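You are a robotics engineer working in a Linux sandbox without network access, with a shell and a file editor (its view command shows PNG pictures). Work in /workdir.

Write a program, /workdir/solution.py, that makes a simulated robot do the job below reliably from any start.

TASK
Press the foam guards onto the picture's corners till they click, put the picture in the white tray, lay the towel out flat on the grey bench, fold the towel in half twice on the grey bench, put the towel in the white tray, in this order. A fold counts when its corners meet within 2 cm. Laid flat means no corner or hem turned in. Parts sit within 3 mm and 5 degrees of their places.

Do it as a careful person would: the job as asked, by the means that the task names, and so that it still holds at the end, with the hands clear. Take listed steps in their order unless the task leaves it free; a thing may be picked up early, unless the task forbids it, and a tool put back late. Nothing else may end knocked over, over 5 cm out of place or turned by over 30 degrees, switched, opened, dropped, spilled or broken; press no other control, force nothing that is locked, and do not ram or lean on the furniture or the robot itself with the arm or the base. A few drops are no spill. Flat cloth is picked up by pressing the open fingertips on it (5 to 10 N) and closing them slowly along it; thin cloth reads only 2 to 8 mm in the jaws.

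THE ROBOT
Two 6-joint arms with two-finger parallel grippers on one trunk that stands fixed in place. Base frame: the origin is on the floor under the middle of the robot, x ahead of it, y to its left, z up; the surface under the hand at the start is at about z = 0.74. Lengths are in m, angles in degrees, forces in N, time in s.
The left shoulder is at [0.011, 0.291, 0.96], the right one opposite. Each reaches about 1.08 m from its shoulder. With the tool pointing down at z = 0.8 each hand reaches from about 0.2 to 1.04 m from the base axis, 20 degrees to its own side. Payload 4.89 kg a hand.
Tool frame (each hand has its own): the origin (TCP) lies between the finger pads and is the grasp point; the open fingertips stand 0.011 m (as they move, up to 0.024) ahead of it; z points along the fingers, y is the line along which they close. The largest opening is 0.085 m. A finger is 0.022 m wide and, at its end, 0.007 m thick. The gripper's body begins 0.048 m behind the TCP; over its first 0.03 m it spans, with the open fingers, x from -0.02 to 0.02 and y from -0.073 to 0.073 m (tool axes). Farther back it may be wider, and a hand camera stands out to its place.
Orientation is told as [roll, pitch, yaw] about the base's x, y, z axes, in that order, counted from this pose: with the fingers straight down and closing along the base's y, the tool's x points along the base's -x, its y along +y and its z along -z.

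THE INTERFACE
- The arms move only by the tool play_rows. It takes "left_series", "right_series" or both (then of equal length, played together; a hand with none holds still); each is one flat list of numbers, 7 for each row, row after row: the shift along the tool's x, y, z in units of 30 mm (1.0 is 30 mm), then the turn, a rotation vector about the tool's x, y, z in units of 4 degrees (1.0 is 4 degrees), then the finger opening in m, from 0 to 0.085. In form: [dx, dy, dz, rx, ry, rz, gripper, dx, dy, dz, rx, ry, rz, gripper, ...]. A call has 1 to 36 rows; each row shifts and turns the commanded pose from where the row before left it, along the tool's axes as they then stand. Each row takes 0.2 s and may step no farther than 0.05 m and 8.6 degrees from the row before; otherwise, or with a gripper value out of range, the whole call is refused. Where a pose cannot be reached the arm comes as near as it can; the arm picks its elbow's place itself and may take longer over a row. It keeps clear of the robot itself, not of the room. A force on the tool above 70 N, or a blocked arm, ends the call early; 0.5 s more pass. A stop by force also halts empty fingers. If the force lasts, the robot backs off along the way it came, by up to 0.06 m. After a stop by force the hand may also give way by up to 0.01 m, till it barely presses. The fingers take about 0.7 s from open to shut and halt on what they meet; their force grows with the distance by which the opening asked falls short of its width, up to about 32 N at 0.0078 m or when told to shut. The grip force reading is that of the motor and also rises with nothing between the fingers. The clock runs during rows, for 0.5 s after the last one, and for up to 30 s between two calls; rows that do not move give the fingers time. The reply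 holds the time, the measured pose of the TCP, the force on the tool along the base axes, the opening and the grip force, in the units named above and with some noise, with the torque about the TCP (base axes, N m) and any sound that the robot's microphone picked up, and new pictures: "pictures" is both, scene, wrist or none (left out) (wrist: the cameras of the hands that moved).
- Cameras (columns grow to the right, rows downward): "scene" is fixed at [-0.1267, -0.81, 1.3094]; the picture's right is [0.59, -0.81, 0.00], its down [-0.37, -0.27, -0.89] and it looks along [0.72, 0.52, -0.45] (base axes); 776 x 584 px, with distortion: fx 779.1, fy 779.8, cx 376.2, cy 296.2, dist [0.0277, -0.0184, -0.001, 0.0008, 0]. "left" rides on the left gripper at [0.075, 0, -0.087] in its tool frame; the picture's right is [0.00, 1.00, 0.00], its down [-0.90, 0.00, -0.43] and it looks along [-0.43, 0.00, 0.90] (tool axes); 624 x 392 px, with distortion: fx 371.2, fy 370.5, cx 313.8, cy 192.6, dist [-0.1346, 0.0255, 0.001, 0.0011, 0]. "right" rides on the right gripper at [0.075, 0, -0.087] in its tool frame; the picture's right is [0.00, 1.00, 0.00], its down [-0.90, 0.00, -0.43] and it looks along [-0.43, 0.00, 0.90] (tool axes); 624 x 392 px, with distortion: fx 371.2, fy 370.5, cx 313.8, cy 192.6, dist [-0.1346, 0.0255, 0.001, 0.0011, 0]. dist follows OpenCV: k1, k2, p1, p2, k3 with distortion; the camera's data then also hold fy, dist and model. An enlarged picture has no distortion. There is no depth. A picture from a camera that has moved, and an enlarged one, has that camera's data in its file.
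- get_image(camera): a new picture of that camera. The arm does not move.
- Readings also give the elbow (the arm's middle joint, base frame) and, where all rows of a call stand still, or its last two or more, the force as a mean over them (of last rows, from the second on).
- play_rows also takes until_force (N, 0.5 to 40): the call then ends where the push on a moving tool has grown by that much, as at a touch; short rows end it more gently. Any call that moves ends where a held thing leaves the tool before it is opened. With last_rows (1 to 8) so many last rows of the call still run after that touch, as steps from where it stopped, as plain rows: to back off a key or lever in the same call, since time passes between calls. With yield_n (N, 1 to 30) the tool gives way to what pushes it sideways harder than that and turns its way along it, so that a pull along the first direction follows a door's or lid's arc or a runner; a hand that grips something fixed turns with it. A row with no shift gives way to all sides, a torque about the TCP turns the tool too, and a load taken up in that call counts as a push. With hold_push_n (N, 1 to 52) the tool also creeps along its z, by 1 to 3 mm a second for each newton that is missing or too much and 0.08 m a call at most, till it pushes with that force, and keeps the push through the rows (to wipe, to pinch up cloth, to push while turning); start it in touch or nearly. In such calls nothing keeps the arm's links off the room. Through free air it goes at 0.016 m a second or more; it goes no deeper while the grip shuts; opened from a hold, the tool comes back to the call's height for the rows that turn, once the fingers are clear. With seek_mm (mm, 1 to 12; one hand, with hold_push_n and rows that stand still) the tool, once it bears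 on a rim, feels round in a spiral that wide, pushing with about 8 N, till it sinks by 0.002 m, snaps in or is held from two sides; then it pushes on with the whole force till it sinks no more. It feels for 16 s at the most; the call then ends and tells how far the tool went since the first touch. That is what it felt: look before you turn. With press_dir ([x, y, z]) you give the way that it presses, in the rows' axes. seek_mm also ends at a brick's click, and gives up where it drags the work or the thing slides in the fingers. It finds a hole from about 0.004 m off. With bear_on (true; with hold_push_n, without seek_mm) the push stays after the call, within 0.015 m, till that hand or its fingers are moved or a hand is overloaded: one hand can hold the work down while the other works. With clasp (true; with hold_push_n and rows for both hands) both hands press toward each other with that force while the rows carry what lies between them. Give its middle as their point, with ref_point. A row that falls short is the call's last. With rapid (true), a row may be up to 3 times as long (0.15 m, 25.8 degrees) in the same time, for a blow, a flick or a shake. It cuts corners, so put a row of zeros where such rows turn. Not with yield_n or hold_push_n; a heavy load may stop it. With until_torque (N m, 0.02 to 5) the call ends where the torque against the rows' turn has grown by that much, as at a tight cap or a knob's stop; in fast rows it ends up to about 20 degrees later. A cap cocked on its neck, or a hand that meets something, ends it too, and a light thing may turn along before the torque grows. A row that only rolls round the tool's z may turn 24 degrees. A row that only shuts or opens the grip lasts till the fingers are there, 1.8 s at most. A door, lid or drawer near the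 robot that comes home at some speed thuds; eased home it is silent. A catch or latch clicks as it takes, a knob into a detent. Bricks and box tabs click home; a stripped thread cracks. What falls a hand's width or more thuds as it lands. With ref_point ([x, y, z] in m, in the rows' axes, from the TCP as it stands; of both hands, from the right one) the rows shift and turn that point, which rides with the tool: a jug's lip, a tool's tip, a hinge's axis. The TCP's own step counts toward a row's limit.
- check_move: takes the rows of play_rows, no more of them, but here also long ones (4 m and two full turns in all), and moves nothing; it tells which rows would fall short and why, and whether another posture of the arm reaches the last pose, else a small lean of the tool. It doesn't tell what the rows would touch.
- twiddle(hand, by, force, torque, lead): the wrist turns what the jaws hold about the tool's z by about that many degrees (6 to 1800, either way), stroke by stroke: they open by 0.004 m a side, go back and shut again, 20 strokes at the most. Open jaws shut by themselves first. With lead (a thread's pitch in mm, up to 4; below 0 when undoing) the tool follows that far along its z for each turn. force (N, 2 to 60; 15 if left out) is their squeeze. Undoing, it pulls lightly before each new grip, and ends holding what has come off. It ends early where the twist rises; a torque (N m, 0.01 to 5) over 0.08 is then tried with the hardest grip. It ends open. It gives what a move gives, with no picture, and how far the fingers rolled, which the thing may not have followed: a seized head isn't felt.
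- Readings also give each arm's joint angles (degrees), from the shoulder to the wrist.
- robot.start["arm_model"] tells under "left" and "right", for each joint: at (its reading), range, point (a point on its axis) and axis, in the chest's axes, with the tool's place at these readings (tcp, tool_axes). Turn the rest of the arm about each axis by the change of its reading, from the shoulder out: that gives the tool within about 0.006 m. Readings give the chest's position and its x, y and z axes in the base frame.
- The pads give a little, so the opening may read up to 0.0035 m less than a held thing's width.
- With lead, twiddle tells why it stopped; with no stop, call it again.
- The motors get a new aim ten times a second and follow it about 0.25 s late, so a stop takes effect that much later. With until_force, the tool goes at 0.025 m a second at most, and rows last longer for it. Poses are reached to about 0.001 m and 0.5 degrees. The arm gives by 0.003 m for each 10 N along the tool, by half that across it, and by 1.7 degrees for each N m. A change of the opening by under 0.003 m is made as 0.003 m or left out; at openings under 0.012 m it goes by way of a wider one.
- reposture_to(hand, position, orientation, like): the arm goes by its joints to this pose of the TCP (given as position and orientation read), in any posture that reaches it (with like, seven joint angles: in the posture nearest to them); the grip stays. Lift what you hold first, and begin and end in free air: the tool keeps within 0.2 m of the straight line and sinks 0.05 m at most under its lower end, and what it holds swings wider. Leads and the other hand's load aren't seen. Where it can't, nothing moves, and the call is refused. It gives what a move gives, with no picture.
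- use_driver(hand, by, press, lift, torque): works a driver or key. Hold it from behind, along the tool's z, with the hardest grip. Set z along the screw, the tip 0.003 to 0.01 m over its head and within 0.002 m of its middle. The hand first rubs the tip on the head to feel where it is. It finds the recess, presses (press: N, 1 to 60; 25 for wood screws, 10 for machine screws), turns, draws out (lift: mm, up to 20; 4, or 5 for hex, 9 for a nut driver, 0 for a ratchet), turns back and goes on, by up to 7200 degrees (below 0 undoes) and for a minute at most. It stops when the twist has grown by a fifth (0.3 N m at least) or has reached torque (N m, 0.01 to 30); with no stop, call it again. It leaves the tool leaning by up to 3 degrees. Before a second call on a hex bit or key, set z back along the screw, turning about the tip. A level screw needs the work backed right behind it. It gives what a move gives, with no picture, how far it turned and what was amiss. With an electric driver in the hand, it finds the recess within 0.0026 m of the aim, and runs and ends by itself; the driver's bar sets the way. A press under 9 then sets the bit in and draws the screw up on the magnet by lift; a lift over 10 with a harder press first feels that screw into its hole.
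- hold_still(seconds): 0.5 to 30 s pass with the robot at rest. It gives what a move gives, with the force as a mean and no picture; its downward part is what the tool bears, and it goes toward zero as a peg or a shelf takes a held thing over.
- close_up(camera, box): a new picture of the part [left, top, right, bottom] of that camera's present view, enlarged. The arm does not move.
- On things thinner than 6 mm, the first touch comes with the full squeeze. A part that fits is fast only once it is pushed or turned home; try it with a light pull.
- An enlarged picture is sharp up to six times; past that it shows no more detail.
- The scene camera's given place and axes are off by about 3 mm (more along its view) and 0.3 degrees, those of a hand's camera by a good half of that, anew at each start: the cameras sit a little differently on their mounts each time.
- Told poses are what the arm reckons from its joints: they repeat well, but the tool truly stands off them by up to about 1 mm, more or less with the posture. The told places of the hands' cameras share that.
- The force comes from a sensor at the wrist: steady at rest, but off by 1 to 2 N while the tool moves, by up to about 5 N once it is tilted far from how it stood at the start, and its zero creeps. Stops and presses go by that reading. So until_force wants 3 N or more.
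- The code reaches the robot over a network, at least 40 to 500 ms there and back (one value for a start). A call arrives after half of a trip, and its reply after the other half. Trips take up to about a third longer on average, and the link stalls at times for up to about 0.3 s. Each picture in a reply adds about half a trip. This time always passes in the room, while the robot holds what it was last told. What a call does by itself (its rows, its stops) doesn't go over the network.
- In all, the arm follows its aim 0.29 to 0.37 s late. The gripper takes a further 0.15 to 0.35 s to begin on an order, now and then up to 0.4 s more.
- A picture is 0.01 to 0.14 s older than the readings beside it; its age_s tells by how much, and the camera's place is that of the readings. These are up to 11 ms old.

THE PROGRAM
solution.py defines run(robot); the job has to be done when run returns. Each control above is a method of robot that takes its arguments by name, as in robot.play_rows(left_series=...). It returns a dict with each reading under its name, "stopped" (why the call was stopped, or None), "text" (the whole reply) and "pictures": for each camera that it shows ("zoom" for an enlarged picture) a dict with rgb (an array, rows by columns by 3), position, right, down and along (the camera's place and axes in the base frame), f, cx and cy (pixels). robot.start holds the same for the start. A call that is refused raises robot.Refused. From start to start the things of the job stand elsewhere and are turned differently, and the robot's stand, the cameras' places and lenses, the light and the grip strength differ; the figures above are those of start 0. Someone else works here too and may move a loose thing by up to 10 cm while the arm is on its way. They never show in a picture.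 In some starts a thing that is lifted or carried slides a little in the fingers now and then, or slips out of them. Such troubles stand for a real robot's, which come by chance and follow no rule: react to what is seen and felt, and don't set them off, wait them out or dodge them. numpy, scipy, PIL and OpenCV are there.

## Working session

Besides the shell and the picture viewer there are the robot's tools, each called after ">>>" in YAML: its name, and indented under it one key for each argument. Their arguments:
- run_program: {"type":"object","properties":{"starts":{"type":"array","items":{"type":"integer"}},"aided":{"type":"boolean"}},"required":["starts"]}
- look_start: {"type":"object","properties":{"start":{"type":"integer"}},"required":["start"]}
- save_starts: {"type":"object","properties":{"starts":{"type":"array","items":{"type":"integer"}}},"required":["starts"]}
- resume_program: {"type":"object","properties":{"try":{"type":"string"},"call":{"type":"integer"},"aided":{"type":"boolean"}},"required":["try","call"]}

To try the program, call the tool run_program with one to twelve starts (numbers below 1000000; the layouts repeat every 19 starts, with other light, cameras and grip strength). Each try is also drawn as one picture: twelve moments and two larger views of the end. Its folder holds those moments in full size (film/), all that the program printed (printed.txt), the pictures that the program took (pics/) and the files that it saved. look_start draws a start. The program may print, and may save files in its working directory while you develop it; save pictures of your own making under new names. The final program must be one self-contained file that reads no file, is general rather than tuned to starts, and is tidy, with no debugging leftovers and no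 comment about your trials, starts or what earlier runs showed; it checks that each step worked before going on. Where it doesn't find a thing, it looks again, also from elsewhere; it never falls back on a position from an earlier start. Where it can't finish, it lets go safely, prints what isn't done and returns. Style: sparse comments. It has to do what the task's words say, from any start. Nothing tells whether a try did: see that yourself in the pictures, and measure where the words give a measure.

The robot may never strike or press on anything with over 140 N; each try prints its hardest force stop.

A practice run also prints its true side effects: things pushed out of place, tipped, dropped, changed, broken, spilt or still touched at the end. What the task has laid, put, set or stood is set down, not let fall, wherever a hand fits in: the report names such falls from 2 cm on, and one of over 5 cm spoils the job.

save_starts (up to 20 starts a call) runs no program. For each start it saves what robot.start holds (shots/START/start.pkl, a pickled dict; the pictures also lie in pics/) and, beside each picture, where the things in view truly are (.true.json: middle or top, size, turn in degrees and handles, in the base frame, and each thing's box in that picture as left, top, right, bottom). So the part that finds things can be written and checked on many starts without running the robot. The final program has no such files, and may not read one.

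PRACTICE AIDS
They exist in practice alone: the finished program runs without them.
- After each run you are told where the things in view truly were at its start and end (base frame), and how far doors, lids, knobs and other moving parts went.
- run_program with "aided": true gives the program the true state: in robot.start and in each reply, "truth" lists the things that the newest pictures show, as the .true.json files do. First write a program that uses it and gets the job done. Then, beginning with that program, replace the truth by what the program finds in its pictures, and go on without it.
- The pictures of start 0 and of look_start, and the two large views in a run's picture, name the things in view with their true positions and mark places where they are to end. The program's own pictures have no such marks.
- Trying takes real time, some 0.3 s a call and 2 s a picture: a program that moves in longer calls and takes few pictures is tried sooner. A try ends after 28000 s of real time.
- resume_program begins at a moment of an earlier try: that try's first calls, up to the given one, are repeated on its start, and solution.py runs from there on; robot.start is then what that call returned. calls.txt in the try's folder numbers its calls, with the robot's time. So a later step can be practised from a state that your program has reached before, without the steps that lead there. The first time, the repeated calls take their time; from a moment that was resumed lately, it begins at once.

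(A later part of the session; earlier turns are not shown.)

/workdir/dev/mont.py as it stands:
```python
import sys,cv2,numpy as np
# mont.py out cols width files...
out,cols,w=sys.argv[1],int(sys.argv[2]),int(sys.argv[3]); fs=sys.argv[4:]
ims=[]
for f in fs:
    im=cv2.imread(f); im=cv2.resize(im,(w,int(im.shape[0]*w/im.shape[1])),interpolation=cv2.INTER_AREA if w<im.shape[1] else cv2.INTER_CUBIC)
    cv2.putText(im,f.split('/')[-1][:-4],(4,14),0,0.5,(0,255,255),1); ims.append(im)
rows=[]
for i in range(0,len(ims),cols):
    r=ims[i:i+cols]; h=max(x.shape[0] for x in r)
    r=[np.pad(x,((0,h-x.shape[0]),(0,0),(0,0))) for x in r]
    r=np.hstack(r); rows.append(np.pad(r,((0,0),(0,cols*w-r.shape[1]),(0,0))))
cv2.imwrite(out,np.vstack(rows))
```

>>> run_program:
  starts: [9,28,47,66,85,104,123,142,161,180,199,218]
  aided: true

```text
start 9: the program ran to its end; ended at 122 s after 33 calls; force stops 0; side effects: none; picture: runs/008_start9/film.png
truly, at the start (base frame, m): corner guard middle [0.774, 0.004, 0.763], turned 96.0 degrees; corner guard middle [0.699, -0.004, 0.763], turned 96.0 degrees; corner guard middle [0.764, 0.103, 0.763], turned 96.0 degrees; corner guard middle [0.688, 0.095, 0.763], turned 96.0 degrees; picture middle [0.566, 0.032, 0.764], turned 96.0 degrees; white tray top [0.516, -0.661, 0.744], turned -94.0 degrees; towel middle [0.536, -0.218, 0.761], its own corners [[0.495, -0.244, 0.743], [0.578, -0.324, 0.743], [0.561, -0.082, 0.743], [0.383, -0.206, 0.743]], 29% lying open; grey bench top [0.72, -0.32, 0.74], turned -90.0 degrees; picture board middle [0.644, 0.04, 0.749], turned 96.0 degrees; white tray middle [0.516, -0.661, 0.767], turned -94.0 degrees
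truly, at the end (base frame, m): corner guard middle [0.774, 0.004, 0.763], turned 96.0 degrees; corner guard middle [0.699, -0.004, 0.763], turned 96.0 degrees; corner guard middle [0.764, 0.103, 0.763], turned 96.0 degrees; corner guard middle [0.688, 0.095, 0.763], turned 96.0 degrees; picture middle [0.566, 0.032, 0.764], turned 96.0 degrees; towel middle [0.51, -0.259, 0.753], its own corners [[0.578, -0.152, 0.752], [0.583, -0.162, 0.743], [0.561, -0.157, 0.748], [0.573, -0.165, 0.752]], 25% lying open; grey bench top [0.72, -0.32, 0.74], turned -90.0 degrees; picture board middle [0.644, 0.04, 0.749], turned 96.0 degrees

start 28: the program ran to its end; ended at 134 s after 33 calls; force stops 0; side effects: none; picture: runs/008_start28/film.png
truly, at the start (base frame, m): corner guard middle [0.774, 0.004, 0.763], turned 96.0 degrees; corner guard middle [0.699, -0.004, 0.763], turned 96.0 degrees; corner guard middle [0.764, 0.104, 0.763], turned 96.0 degrees; corner guard middle [0.688, 0.096, 0.763], turned 96.0 degrees; picture middle [0.566, 0.032, 0.764], turned 96.0 degrees; white tray top [0.516, -0.66, 0.744], turned -94.0 degrees; towel middle [0.536, -0.218, 0.761], its own corners [[0.495, -0.244, 0.743], [0.578, -0.324, 0.743], [0.562, -0.082, 0.743], [0.383, -0.206, 0.743]], 29% lying open; grey bench top [0.72, -0.32, 0.74], turned -90.0 degrees; picture board middle [0.644, 0.04, 0.749], turned 96.0 degrees; white tray middle [0.516, -0.66, 0.767], turned -94.0 degrees
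truly, at the end (base frame, m): corner guard middle [0.774, 0.004, 0.763], turned 96.0 degrees; corner guard middle [0.699, -0.004, 0.763], turned 96.0 degrees; corner guard middle [0.764, 0.104, 0.763], turned 96.0 degrees; corner guard middle [0.688, 0.096, 0.763], turned 96.0 degrees; picture middle [0.566, 0.032, 0.764], turned 96.0 degrees; towel middle [0.54, -0.221, 0.762], its own corners [[0.581, -0.091, 0.743], [0.573, -0.121, 0.743], [0.455, -0.252, 0.743], [0.643, -0.239, 0.743]], 27% lying open; grey bench top [0.72, -0.32, 0.74], turned -90.0 degrees; picture board middle [0.644, 0.04, 0.749], turned 96.0 degrees

start 47: the program ran to its end; ended at 120 s after 33 calls; force stops 0; side effects: none; picture: runs/008_start47/film.png
truly, at the start (base frame, m): corner guard middle [0.774, 0.004, 0.763], turned 96.0 degrees; corner guard middle [0.699, -0.004, 0.763], turned 96.0 degrees; corner guard middle [0.764, 0.103, 0.763], turned 96.0 degrees; corner guard middle [0.688, 0.095, 0.763], turned 96.0 degrees; picture middle [0.566, 0.032, 0.764], turned 96.0 degrees; white tray top [0.516, -0.661, 0.744], turned -94.0 degrees; towel middle [0.536, -0.218, 0.761], its own corners [[0.495, -0.244, 0.743], [0.578, -0.324, 0.743], [0.561, -0.082, 0.743], [0.383, -0.206, 0.743]], 29% lying open; grey bench top [0.72, -0.32, 0.74], turned -90.0 degrees; picture board middle [0.644, 0.04, 0.749], turned 96.0 degrees; white tray middle [0.516, -0.661, 0.767], turned -94.0 degrees
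truly, at the end (base frame, m): corner guard middle [0.774, 0.004, 0.763], turned 96.0 degrees; corner guard middle [0.699, -0.004, 0.763], turned 96.0 degrees; corner guard middle [0.764, 0.103, 0.763], turned 96.0 degrees; corner guard middle [0.688, 0.095, 0.763], turned 96.0 degrees; picture middle [0.566, 0.032, 0.764], turned 96.0 degrees; towel middle [0.52, -0.29, 0.755], its own corners [[0.582, -0.149, 0.743], [0.562, -0.158, 0.743], [0.473, -0.324, 0.744], [0.622, -0.294, 0.747]], 34% lying open; grey bench top [0.72, -0.32, 0.74], turned -90.0 degrees; picture board middle [0.644, 0.04, 0.749], turned 96.0 degrees

start 66: the program ran to its end; ended at 114 s after 33 calls; force stops 0; side effects: none; picture: runs/008_start66/film.png
truly, at the start (base frame, m): corner guard middle [0.774, 0.004, 0.763], turned 96.0 degrees; corner guard middle [0.699, -0.004, 0.763], turned 96.0 degrees; corner guard middle [0.764, 0.104, 0.763], turned 96.0 degrees; corner guard middle [0.688, 0.096, 0.763], turned 96.0 degrees; picture middle [0.566, 0.032, 0.764], turned 96.0 degrees; white tray top [0.516, -0.66, 0.744], turned -94.0 degrees; towel middle [0.536, -0.218, 0.761], its own corners [[0.495, -0.244, 0.743], [0.578, -0.324, 0.743], [0.562, -0.082, 0.743], [0.383, -0.206, 0.743]], 29% lying open; grey bench top [0.72, -0.32, 0.74], turned -90.0 degrees; picture board middle [0.644, 0.04, 0.749], turned 96.0 degrees; white tray middle [0.516, -0.66, 0.767], turned -94.0 degrees
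truly, at the end (base frame, m): corner guard middle [0.774, 0.004, 0.763], turned 96.0 degrees; corner guard middle [0.699, -0.004, 0.763], turned 96.0 degrees; corner guard middle [0.764, 0.104, 0.763], turned 96.0 degrees; corner guard middle [0.688, 0.096, 0.763], turned 96.0 degrees; picture middle [0.566, 0.032, 0.764], turned 96.0 degrees; towel middle [0.502, -0.253, 0.752], its own corners [[0.578, -0.15, 0.746], [0.544, -0.141, 0.743], [0.577, -0.168, 0.743], [0.579, -0.167, 0.748]], 26% lying open; grey bench top [0.72, -0.32, 0.74], turned -90.0 degrees; picture board middle [0.644, 0.04, 0.749], turned 96.0 degrees

start 85: the program ran to its end; ended at 126 s after 33 calls; force stops 0; side effects: none; picture: runs/008_start85/film.png
truly, at the start (base frame, m): corner guard middle [0.774, 0.004, 0.763], turned 96.0 degrees; corner guard middle [0.699, -0.004, 0.763], turned 96.0 degrees; corner guard middle [0.764, 0.103, 0.763], turned 96.0 degrees; corner guard middle [0.688, 0.095, 0.763], turned 96.0 degrees; picture middle [0.566, 0.032, 0.764], turned 96.0 degrees; white tray top [0.516, -0.661, 0.744], turned -94.0 degrees; towel middle [0.536, -0.218, 0.761], its own corners [[0.495, -0.244, 0.743], [0.578, -0.324, 0.743], [0.561, -0.082, 0.743], [0.383, -0.206, 0.743]], 29% lying open; grey bench top [0.72, -0.32, 0.74], turned -90.0 degrees; picture board middle [0.644, 0.04, 0.749], turned 96.0 degrees; white tray middle [0.516, -0.661, 0.767], turned -94.0 degrees
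truly, at the end (base frame, m): corner guard middle [0.774, 0.004, 0.763], turned 96.0 degrees; corner guard middle [0.699, -0.004, 0.763], turned 96.0 degrees; corner guard middle [0.764, 0.103, 0.763], turned 96.0 degrees; corner guard middle [0.688, 0.095, 0.763], turned 96.0 degrees; picture middle [0.566, 0.032, 0.764], turned 96.0 degrees; white tray top [0.516, -0.661, 0.744], turned -94.0 degrees; towel middle [0.492, -0.257, 0.753], its own corners [[0.565, -0.154, 0.755], [0.545, -0.153, 0.743], [0.564, -0.168, 0.746], [0.565, -0.162, 0.752]], 26% lying open; grey bench top [0.72, -0.32, 0.74], turned -90.0 degrees; picture board middle [0.644, 0.04, 0.749], turned 96.0 degrees

start 104: the program ran to its end; ended at 116 s after 33 calls; force stops 0; side effects: none; picture: runs/008_start104/film.png
truly, at the start (base frame, m): corner guard middle [0.774, 0.004, 0.763], turned 96.0 degrees; corner guard middle [0.699, -0.004, 0.763], turned 96.0 degrees; corner guard middle [0.764, 0.104, 0.763], turned 96.0 degrees; corner guard middle [0.688, 0.096, 0.763], turned 96.0 degrees; picture middle [0.566, 0.032, 0.764], turned 96.0 degrees; white tray top [0.516, -0.66, 0.744], turned -94.0 degrees; towel middle [0.536, -0.218, 0.761], its own corners [[0.495, -0.244, 0.743], [0.578, -0.324, 0.743], [0.562, -0.082, 0.743], [0.383, -0.206, 0.743]], 29% lying open; grey bench top [0.72, -0.32, 0.74], turned -90.0 degrees; picture board middle [0.644, 0.04, 0.749], turned 96.0 degrees; white tray middle [0.516, -0.66, 0.767], turned -94.0 degrees
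truly, at the end (base frame, m): corner guard middle [0.774, 0.004, 0.763], turned 96.0 degrees; corner guard middle [0.699, -0.004, 0.763], turned 96.0 degrees; corner guard middle [0.764, 0.104, 0.763], turned 96.0 degrees; corner guard middle [0.688, 0.096, 0.763], turned 96.0 degrees; picture middle [0.566, 0.032, 0.764], turned 96.0 degrees; towel middle [0.477, -0.255, 0.753], its own corners [[0.528, -0.129, 0.743], [0.555, -0.179, 0.743], [0.525, -0.149, 0.744], [0.579, -0.187, 0.748]], 30% lying open; grey bench top [0.72, -0.32, 0.74], turned -90.0 degrees; picture board middle [0.644, 0.04, 0.749], turned 96.0 degrees

start 123: the program ran to its end; ended at 124 s after 33 calls; force stops 0; side effects: none; picture: runs/008_start123/film.png
truly, at the start (base frame, m): corner guard middle [0.774, 0.004, 0.763], turned 96.0 degrees; corner guard middle [0.699, -0.004, 0.763], turned 96.0 degrees; corner guard middle [0.764, 0.103, 0.763], turned 96.0 degrees; corner guard middle [0.688, 0.095, 0.763], turned 96.0 degrees; picture middle [0.566, 0.032, 0.764], turned 96.0 degrees; white tray top [0.516, -0.661, 0.744], turned -94.0 degrees; towel middle [0.536, -0.218, 0.761], its own corners [[0.495, -0.244, 0.743], [0.578, -0.324, 0.743], [0.561, -0.082, 0.743], [0.383, -0.206, 0.743]], 29% lying open; grey bench top [0.72, -0.32, 0.74], turned -90.0 degrees; picture board middle [0.644, 0.04, 0.749], turned 96.0 degrees; white tray middle [0.516, -0.661, 0.767], turned -94.0 degrees
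truly, at the end (base frame, m): corner guard middle [0.774, 0.004, 0.763], turned 96.0 degrees; corner guard middle [0.699, -0.004, 0.763], turned 96.0 degrees; corner guard middle [0.764, 0.103, 0.763], turned 96.0 degrees; corner guard middle [0.688, 0.095, 0.763], turned 96.0 degrees; picture middle [0.566, 0.032, 0.764], turned 96.0 degrees; towel middle [0.509, -0.256, 0.753], its own corners [[0.576, -0.147, 0.754], [0.579, -0.164, 0.743], [0.563, -0.162, 0.748], [0.574, -0.158, 0.751]], 25% lying open; grey bench top [0.72, -0.32, 0.74], turned -90.0 degrees; picture board middle [0.644, 0.04, 0.749], turned 96.0 degrees

start 142: the program ran to its end; ended at 129 s after 33 calls; force stops 0; side effects: none; picture: runs/008_start142/film.png
truly, at the start (base frame, m): corner guard middle [0.774, 0.004, 0.763], turned 96.0 degrees; corner guard middle [0.699, -0.004, 0.763], turned 96.0 degrees; corner guard middle [0.764, 0.104, 0.763], turned 96.0 degrees; corner guard middle [0.688, 0.096, 0.763], turned 96.0 degrees; picture middle [0.566, 0.032, 0.764], turned 96.0 degrees; white tray top [0.516, -0.66, 0.744], turned -94.0 degrees; towel middle [0.536, -0.218, 0.761], its own corners [[0.495, -0.244, 0.743], [0.578, -0.324, 0.743], [0.562, -0.082, 0.743], [0.383, -0.206, 0.743]], 29% lying open; grey bench top [0.72, -0.32, 0.74], turned -90.0 degrees; picture board middle [0.644, 0.04, 0.749], turned 96.0 degrees; white tray middle [0.516, -0.66, 0.767], turned -94.0 degrees
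truly, at the end (base frame, m): corner guard middle [0.774, 0.004, 0.763], turned 96.0 degrees; corner guard middle [0.699, -0.004, 0.763], turned 96.0 degrees; corner guard middle [0.764, 0.104, 0.763], turned 96.0 degrees; corner guard middle [0.688, 0.096, 0.763], turned 96.0 degrees; picture middle [0.566, 0.032, 0.764], turned 96.0 degrees; towel middle [0.496, -0.255, 0.753], its own corners [[0.58, -0.158, 0.753], [0.56, -0.156, 0.743], [0.578, -0.177, 0.744], [0.563, -0.179, 0.763]], 27% lying open; grey bench top [0.72, -0.32, 0.74], turned -90.0 degrees; picture board middle [0.644, 0.04, 0.749], turned 96.0 degrees

start 161: the program ran to its end; ended at 131 s after 33 calls; force stops 0; side effects: none; picture: runs/008_start161/film.png
truly, at the start (base frame, m): corner guard middle [0.774, 0.004, 0.763], turned 96.0 degrees; corner guard middle [0.699, -0.004, 0.763], turned 96.0 degrees; corner guard middle [0.764, 0.104, 0.763], turned 96.0 degrees; corner guard middle [0.688, 0.096, 0.763], turned 96.0 degrees; picture middle [0.566, 0.032, 0.764], turned 96.0 degrees; white tray top [0.516, -0.66, 0.744], turned -94.0 degrees; towel middle [0.536, -0.218, 0.761], its own corners [[0.495, -0.244, 0.743], [0.578, -0.324, 0.743], [0.562, -0.082, 0.743], [0.383, -0.206, 0.743]], 29% lying open; grey bench top [0.72, -0.32, 0.74], turned -90.0 degrees; picture board middle [0.644, 0.04, 0.749], turned 96.0 degrees; white tray middle [0.516, -0.66, 0.767], turned -94.0 degrees
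truly, at the end (base frame, m): corner guard middle [0.774, 0.004, 0.763], turned 96.0 degrees; corner guard middle [0.699, -0.004, 0.763], turned 96.0 degrees; corner guard middle [0.764, 0.104, 0.763], turned 96.0 degrees; corner guard middle [0.688, 0.096, 0.763], turned 96.0 degrees; picture middle [0.566, 0.032, 0.764], turned 96.0 degrees; white tray top [0.516, -0.66, 0.744], turned -94.0 degrees; towel middle [0.508, -0.245, 0.754], its own corners [[0.572, -0.153, 0.76], [0.578, -0.148, 0.743], [0.559, -0.131, 0.746], [0.571, -0.157, 0.755]], 26% lying open; grey bench top [0.72, -0.32, 0.74], turned -90.0 degrees; picture board middle [0.644, 0.04, 0.749], turned 96.0 degrees

start 180: the program ran to its end; ended at 118 s after 33 calls; force stops 0; side effects: none; picture: runs/008_start180/film.png
truly, at the start (base frame, m): corner guard middle [0.774, 0.004, 0.763], turned 96.0 degrees; corner guard middle [0.699, -0.004, 0.763], turned 96.0 degrees; corner guard middle [0.764, 0.103, 0.763], turned 96.0 degrees; corner guard middle [0.688, 0.095, 0.763], turned 96.0 degrees; picture middle [0.566, 0.032, 0.764], turned 96.0 degrees; white tray top [0.516, -0.661, 0.744], turned -94.0 degrees; towel middle [0.536, -0.218, 0.761], its own corners [[0.495, -0.244, 0.743], [0.578, -0.324, 0.743], [0.561, -0.082, 0.743], [0.383, -0.206, 0.743]], 29% lying open; grey bench top [0.72, -0.32, 0.74], turned -90.0 degrees; picture board middle [0.644, 0.04, 0.749], turned 96.0 degrees; white tray middle [0.516, -0.661, 0.767], turned -94.0 degrees
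truly, at the end (base frame, m): corner guard middle [0.774, 0.004, 0.763], turned 96.0 degrees; corner guard middle [0.699, -0.004, 0.763], turned 96.0 degrees; corner guard middle [0.764, 0.103, 0.763], turned 96.0 degrees; corner guard middle [0.688, 0.095, 0.763], turned 96.0 degrees; picture middle [0.566, 0.032, 0.764], turned 96.0 degrees; towel middle [0.5, -0.254, 0.752], its own corners [[0.577, -0.151, 0.743], [0.541, -0.146, 0.743], [0.574, -0.167, 0.743], [0.578, -0.166, 0.748]], 27% lying open; grey bench top [0.72, -0.32, 0.74], turned -90.0 degrees; picture board middle [0.644, 0.04, 0.749], turned 96.0 degrees

start 199: the program ran to its end; ended at 116 s after 33 calls; force stops 0; side effects: none; picture: runs/008_start199/film.png
truly, at the start (base frame, m): corner guard middle [0.774, 0.004, 0.763], turned 96.0 degrees; corner guard middle [0.699, -0.004, 0.763], turned 96.0 degrees; corner guard middle [0.764, 0.103, 0.763], turned 96.0 degrees; corner guard middle [0.688, 0.095, 0.763], turned 96.0 degrees; picture middle [0.566, 0.032, 0.764], turned 96.0 degrees; white tray top [0.516, -0.661, 0.744], turned -94.0 degrees; towel middle [0.536, -0.218, 0.761], its own corners [[0.495, -0.244, 0.743], [0.578, -0.324, 0.743], [0.561, -0.082, 0.743], [0.383, -0.206, 0.743]], 29% lying open; grey bench top [0.72, -0.32, 0.74], turned -90.0 degrees; picture board middle [0.644, 0.04, 0.749], turned 96.0 degrees; white tray middle [0.516, -0.661, 0.767], turned -94.0 degrees
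truly, at the end (base frame, m): corner guard middle [0.774, 0.004, 0.763], turned 96.0 degrees; corner guard middle [0.699, -0.004, 0.763], turned 96.0 degrees; corner guard middle [0.764, 0.103, 0.763], turned 96.0 degrees; corner guard middle [0.688, 0.095, 0.763], turned 96.0 degrees; picture middle [0.566, 0.032, 0.764], turned 96.0 degrees; white tray top [0.516, -0.661, 0.744], turned -94.0 degrees; towel middle [0.501, -0.258, 0.752], its own corners [[0.602, -0.16, 0.749], [0.515, -0.151, 0.743], [0.518, -0.154, 0.749], [0.603, -0.168, 0.745]], 31% lying open; grey bench top [0.72, -0.32, 0.74], turned -90.0 degrees; picture board middle [0.644, 0.04, 0.749], turned 96.0 degrees

start 218: the program ran to its end; ended at 122 s after 33 calls; force stops 0; side effects: none; picture: runs/008_start218/film.png
truly, at the start (base frame, m): corner guard middle [0.774, 0.004, 0.763], turned 96.0 degrees; corner guard middle [0.699, -0.004, 0.763], turned 96.0 degrees; corner guard middle [0.764, 0.104, 0.763], turned 96.0 degrees; corner guard middle [0.688, 0.096, 0.763], turned 96.0 degrees; picture middle [0.566, 0.032, 0.764], turned 96.0 degrees; white tray top [0.516, -0.66, 0.744], turned -94.0 degrees; towel middle [0.536, -0.218, 0.761], its own corners [[0.495, -0.244, 0.743], [0.578, -0.324, 0.743], [0.562, -0.082, 0.743], [0.383, -0.206, 0.743]], 29% lying open; grey bench top [0.72, -0.32, 0.74], turned -90.0 degrees; picture board middle [0.644, 0.04, 0.749], turned 96.0 degrees; white tray middle [0.516, -0.66, 0.767], turned -94.0 degrees
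truly, at the end (base frame, m): corner guard middle [0.774, 0.004, 0.763], turned 96.0 degrees; corner guard middle [0.699, -0.004, 0.763], turned 96.0 degrees; corner guard middle [0.764, 0.104, 0.763], turned 96.0 degrees; corner guard middle [0.688, 0.095, 0.763], turned 96.0 degrees; picture middle [0.566, 0.032, 0.764], turned 96.0 degrees; towel middle [0.467, -0.233, 0.757], its own corners [[0.533, -0.143, 0.744], [0.436, -0.16, 0.743], [0.52, -0.173, 0.743], [0.546, -0.16, 0.744]], 25% lying open; grey bench top [0.72, -0.32, 0.74], turned -90.0 degrees; picture board middle [0.644, 0.04, 0.749], turned 96.0 degrees
```

```bash
cd /workdir; for d in $(ls -d runs/008* | sort -t t -k3 -n); do grep -E "^(V|FLAT|FOLD|MOVED)" $d/log.txt | sed -E 's/\(\[\[.*\]\], (0\.[0-9]+, 0\.[0-9]+)\)/\1/' | tr '\n' ' '; echo; grep -E "^ (pinch|held)" $d/log.txt | python3 -c "
import sys,re
print('   ',[(l.split()[0][0],*re.findall(r'gap ([\d.]+)',l), *re.findall(r'(out of reach|stopped[^;]*)',l)) for l in sys.stdin])"; done; python3 dev/mont.py pics/m.png 6 320 $(for d in $(ls -d runs/008* | sort -t t -k3 -n); do ls $d/pics/*right.png | sed -n '3p;5p;7p'; done)
```

```text
V 0 (40, 7, 15, 0) FLAT 0.99, 0.754 FOLD1 0.5, 0.759 ERR [ 1. 17.  5.] [ 3. 15.  1.] FOLD2 0.28, 0.775 ERR [[14.0, 9.0], [-29.0, 5.0], [7.0, -9.0], [10.0, -5.0]] MOVED 0.25, 0.776 ERR [[4.0, 7.0], [9.0, -3.0], [-13.0, 2.0], [-1.0, -6.0]] 
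    [('p', '0.0036', '0.0064'), ('p', '0.0059', '0.0056'), ('h', '0.0039', '0.0053'), ('p', '0.0081', '0.0048'), ('h', '0.0076', '0.0039'), ('p', '0.0112', '0.0084'), ('h', '0.0104', '0.0081')]
V 1 (40, 12, 15, 0) FLAT 0.96, 0.765 FOLD1 0.5, 0.774 ERR [-4.  1.  7.] [-2.  9.  3.] FOLD2 0.32, 0.781 ERR [[14.0, 38.0], [-3.0, 33.0], [-75.0, -31.0], [63.0, -39.0]] MOVED 0.27, 0.806 ERR [[18.0, 85.0], [10.0, 55.0], [-108.0, -76.0], [80.0, -63.0]] 
    [('p', '0.0048', '0.0068'), ('p', '0.006', '0.004'), ('h', '0.0052', '0.0036', 'out of reach'), ('p', '0.0072', '0.0076'), ('h', '0.004', '0.0068'), ('p', '0.0152', '0.0144', 'stopped in row 4 (right hand): the held thing left the tool'), ('h', '0.0036', '0.0')]
V 2 (40, 20, 15, 0) FLAT 0.99, 0.754 FOLD1 0.5, 0.758 ERR [ 0. 21.  5.] [ 2. 15.  1.] FOLD2 0.34, 0.784 ERR [[21.0, 83.0], [2.0, 72.0], [-86.0, -94.0], [62.0, -61.0]] MOVED 0.34, 0.784 ERR [[22.0, 82.0], [2.0, 73.0], [-87.0, -93.0], [62.0, -63.0]] 
    [('p', '0.0041', '0.0071'), ('p', '0.0071', '0.0065'), ('h', '0.0044', '0.0041'), ('p', '0.0044', '0.0065'), ('h', '0.0044', '0.0051'), ('p', '0.0279', '0.0255', 'stopped in row 2 (right hand): the held thing left the tool'), ('h', '0.0', '0.0')]
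V 3 (60, 7, 15, 0) FLAT 0.99, 0.757 FOLD1 0.52, 0.772 ERR [ 1. 21.  4.] [ 4. 16.  2.] FOLD2 0.28, 0.777 ERR [[9.0, 10.0], [-23.0, 11.0], [4.0, -13.0], [9.0, -7.0]] MOVED 0.26, 0.778 ERR [[9.0, 7.0], [-25.0, 16.0], [8.0, -12.0], [10.0, -11.0]] 
    [('p', '0.0081', '0.0068'), ('p', '0.0068', '0.0068'), ('h', '0.0059', '0.0059', 'out of reach'), ('p', '0.0093', '0.0093'), ('h', '0.0087', '0.0084'), ('p', '0.0149', '0.0121'), ('h', '0.0139', '0.0105')]
V 4 (60, 12, 15, 0) FLAT 0.99, 0.757 FOLD1 0.51, 0.756 ERR [ 1. 14.  6.] [ 0. 13.  0.] FOLD2 0.27, 0.77 ERR [[11.0, 7.0], [-20.0, 6.0], [1.0, -8.0], [9.0, -5.0]] MOVED 0.26, 0.774 ERR [[5.0, 5.0], [-15.0, 6.0], [4.0, -9.0], [5.0, -3.0]] 
    [('p', '0.0064', '0.0052'), ('p', '0.0056', '0.0076'), ('h', '0.0052', '0.004'), ('p', '0.0088', '0.0092'), ('h', '0.0088', '0.0092'), ('p', '0.0172', '0.0144'), ('h', '0.0164', '0.0132')]
V 5 (80, 10, 15, 0) FLAT 0.91, 0.768 FOLD1 0.55, 0.759 ERR [-51. -24.   0.] [-42.  65.  -6.] FOLD2 0.31, 0.772 ERR [[-19.0, 30.0], [5.0, -11.0], [-19.0, 10.0], [32.0, -28.0]] MOVED 0.3, 0.774 ERR [[-19.0, 32.0], [8.0, -18.0], [-22.0, 12.0], [32.0, -26.0]] 
    [('p', '0.0047', '0.0044'), ('p', '0.006', '0.0073'), ('h', '0.0057', '0.0036', 'out of reach'), ('p', '0.0099', '0.0109'), ('h', '0.0096', '0.0099'), ('p', '0.0148', '0.0185'), ('h', '0.0143', '0.0177')]
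V 6 (40, 7, 25, 0) FLAT 0.98, 0.756 FOLD1 0.51, 0.764 ERR [ 0. 11.  7.] [ 0. 13.  1.] FOLD2 0.28, 0.771 ERR [[8.0, 11.0], [-21.0, 2.0], [2.0, -7.0], [11.0, -5.0]] MOVED 0.25, 0.775 ERR [[3.0, 11.0], [6.0, -6.0], [-10.0, -4.0], [1.0, -0.0]] 
    [('p', '0.0048', '0.0044'), ('p', '0.0061', '0.0061'), ('h', '0.0054', '0.0054'), ('p', '0.0088', '0.0065'), ('h', '0.0088', '0.0061'), ('p', '0.0109', '0.0105'), ('h', '0.0105', '0.0099')]
V 7 (60, 12, 25, 0) FLAT ([[0.746, -0.434, 0.743], [0.78, -0.14, 0.744], [0.366, -0.104, 0.743], [0.34, -0.394, 0.743]], 1.0, 0.749) FOLD1 0.52, 0.773 ERR [ 2. 21.  4.] [ 3. 18.  0.] FOLD2 0.27, 0.773 ERR [[6.0, 8.0], [-12.0, 9.0], [-2.0, -9.0], [7.0, -9.0]] MOVED 0.27, 0.777 ERR [[10.0, 9.0], [-10.0, 11.0], [8.0, -10.0], [-7.0, -12.0]] 
    [('p', '0.0076', '0.0076'), ('p', '0.004', '0.0069'), ('h', '0.004', '0.004', 'out of reach'), ('p', '0.0096', '0.0092'), ('h', '0.0089', '0.0089'), ('p', '0.0139', '0.0172'), ('h', '0.0135', '0.0139')]
V 8 (40, 4, 15, 0) FLAT 0.97, 0.766 FOLD1 0.5, 0.756 ERR [ 0. 11.  7.] [3. 7. 4.] FOLD2 0.27, 0.77 ERR [[11.0, 4.0], [-19.0, 6.0], [0.0, -5.0], [8.0, -4.0]] MOVED 0.26, 0.779 ERR [[2.0, -6.0], [8.0, -1.0], [-11.0, 16.0], [1.0, -10.0]] 
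    [('p', '0.0065', '0.006'), ('p', '0.004', '0.0073'), ('h', '0.004', '0.004'), ('p', '0.0075', '0.0075'), ('h', '0.0075', '0.0075'), ('p', '0.0107', '0.0073'), ('h', '0.0105', '0.0067')]
V 9 (60, 7, 8, 0) FLAT 0.99, 0.755 FOLD1 0.51, 0.773 ERR [ 2. 18.  4.] [ 3. 16.  1.] FOLD2 0.28, 0.778 ERR [[9.0, 8.0], [-24.0, 10.0], [6.0, -10.0], [10.0, -8.0]] MOVED 0.27, 0.778 ERR [[10.0, 7.0], [-26.0, 12.0], [7.0, -10.0], [11.0, -9.0]] 
    [('p', '0.0064', '0.0048'), ('p', '0.0064', '0.0072'), ('h', '0.004', '0.004', 'out of reach'), ('p', '0.0088', '0.0084'), ('h', '0.0084', '0.008'), ('p', '0.014', '0.0108'), ('h', '0.0136', '0.0096')]
V 10 (50, 7, 17, 1) FLAT 0.99, 0.759 FOLD1 0.5, 0.763 ERR [1. 9. 7.] [ 0. 13.  1.] FOLD2 0.31, 0.775 ERR [[43.0, 0.0], [-54.0, 6.0], [-36.0, 2.0], [47.0, -9.0]] MOVED 0.31, 0.777 ERR [[42.0, -2.0], [-44.0, 7.0], [-41.0, 4.0], [43.0, -10.0]] 
    [('p', '0.0072', '0.0067'), ('p', '0.0048', '0.0072'), ('h', '0.0045', '0.004'), ('p', '0.0088', '0.0077'), ('h', '0.0083', '0.0064'), ('p', '0.0136', '0.0136'), ('h', '0.0131', '0.012')]
V 11 (70, 12, 25, 1) FLAT 0.99, 0.756 FOLD1 0.51, 0.772 ERR [ 3. 17.  5.] [ 4. 14.  0.] FOLD2 0.31, 0.782 ERR [[21.0, 16.0], [-57.0, 18.0], [6.0, -27.0], [29.0, -7.0]] MOVED 0.25, 0.794 ERR [[24.0, 16.0], [-73.0, -1.0], [11.0, -14.0], [37.0, -1.0]] 
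    [('p', '0.0076', '0.0049'), ('p', '0.0065', '0.0068'), ('h', '0.0056', '0.004', 'out of reach'), ('p', '0.0121', '0.0124'), ('h', '0.0085', '0.0112'), ('p', '0.0157', '0.0'), ('h', '0.0148', '0.0')]
```

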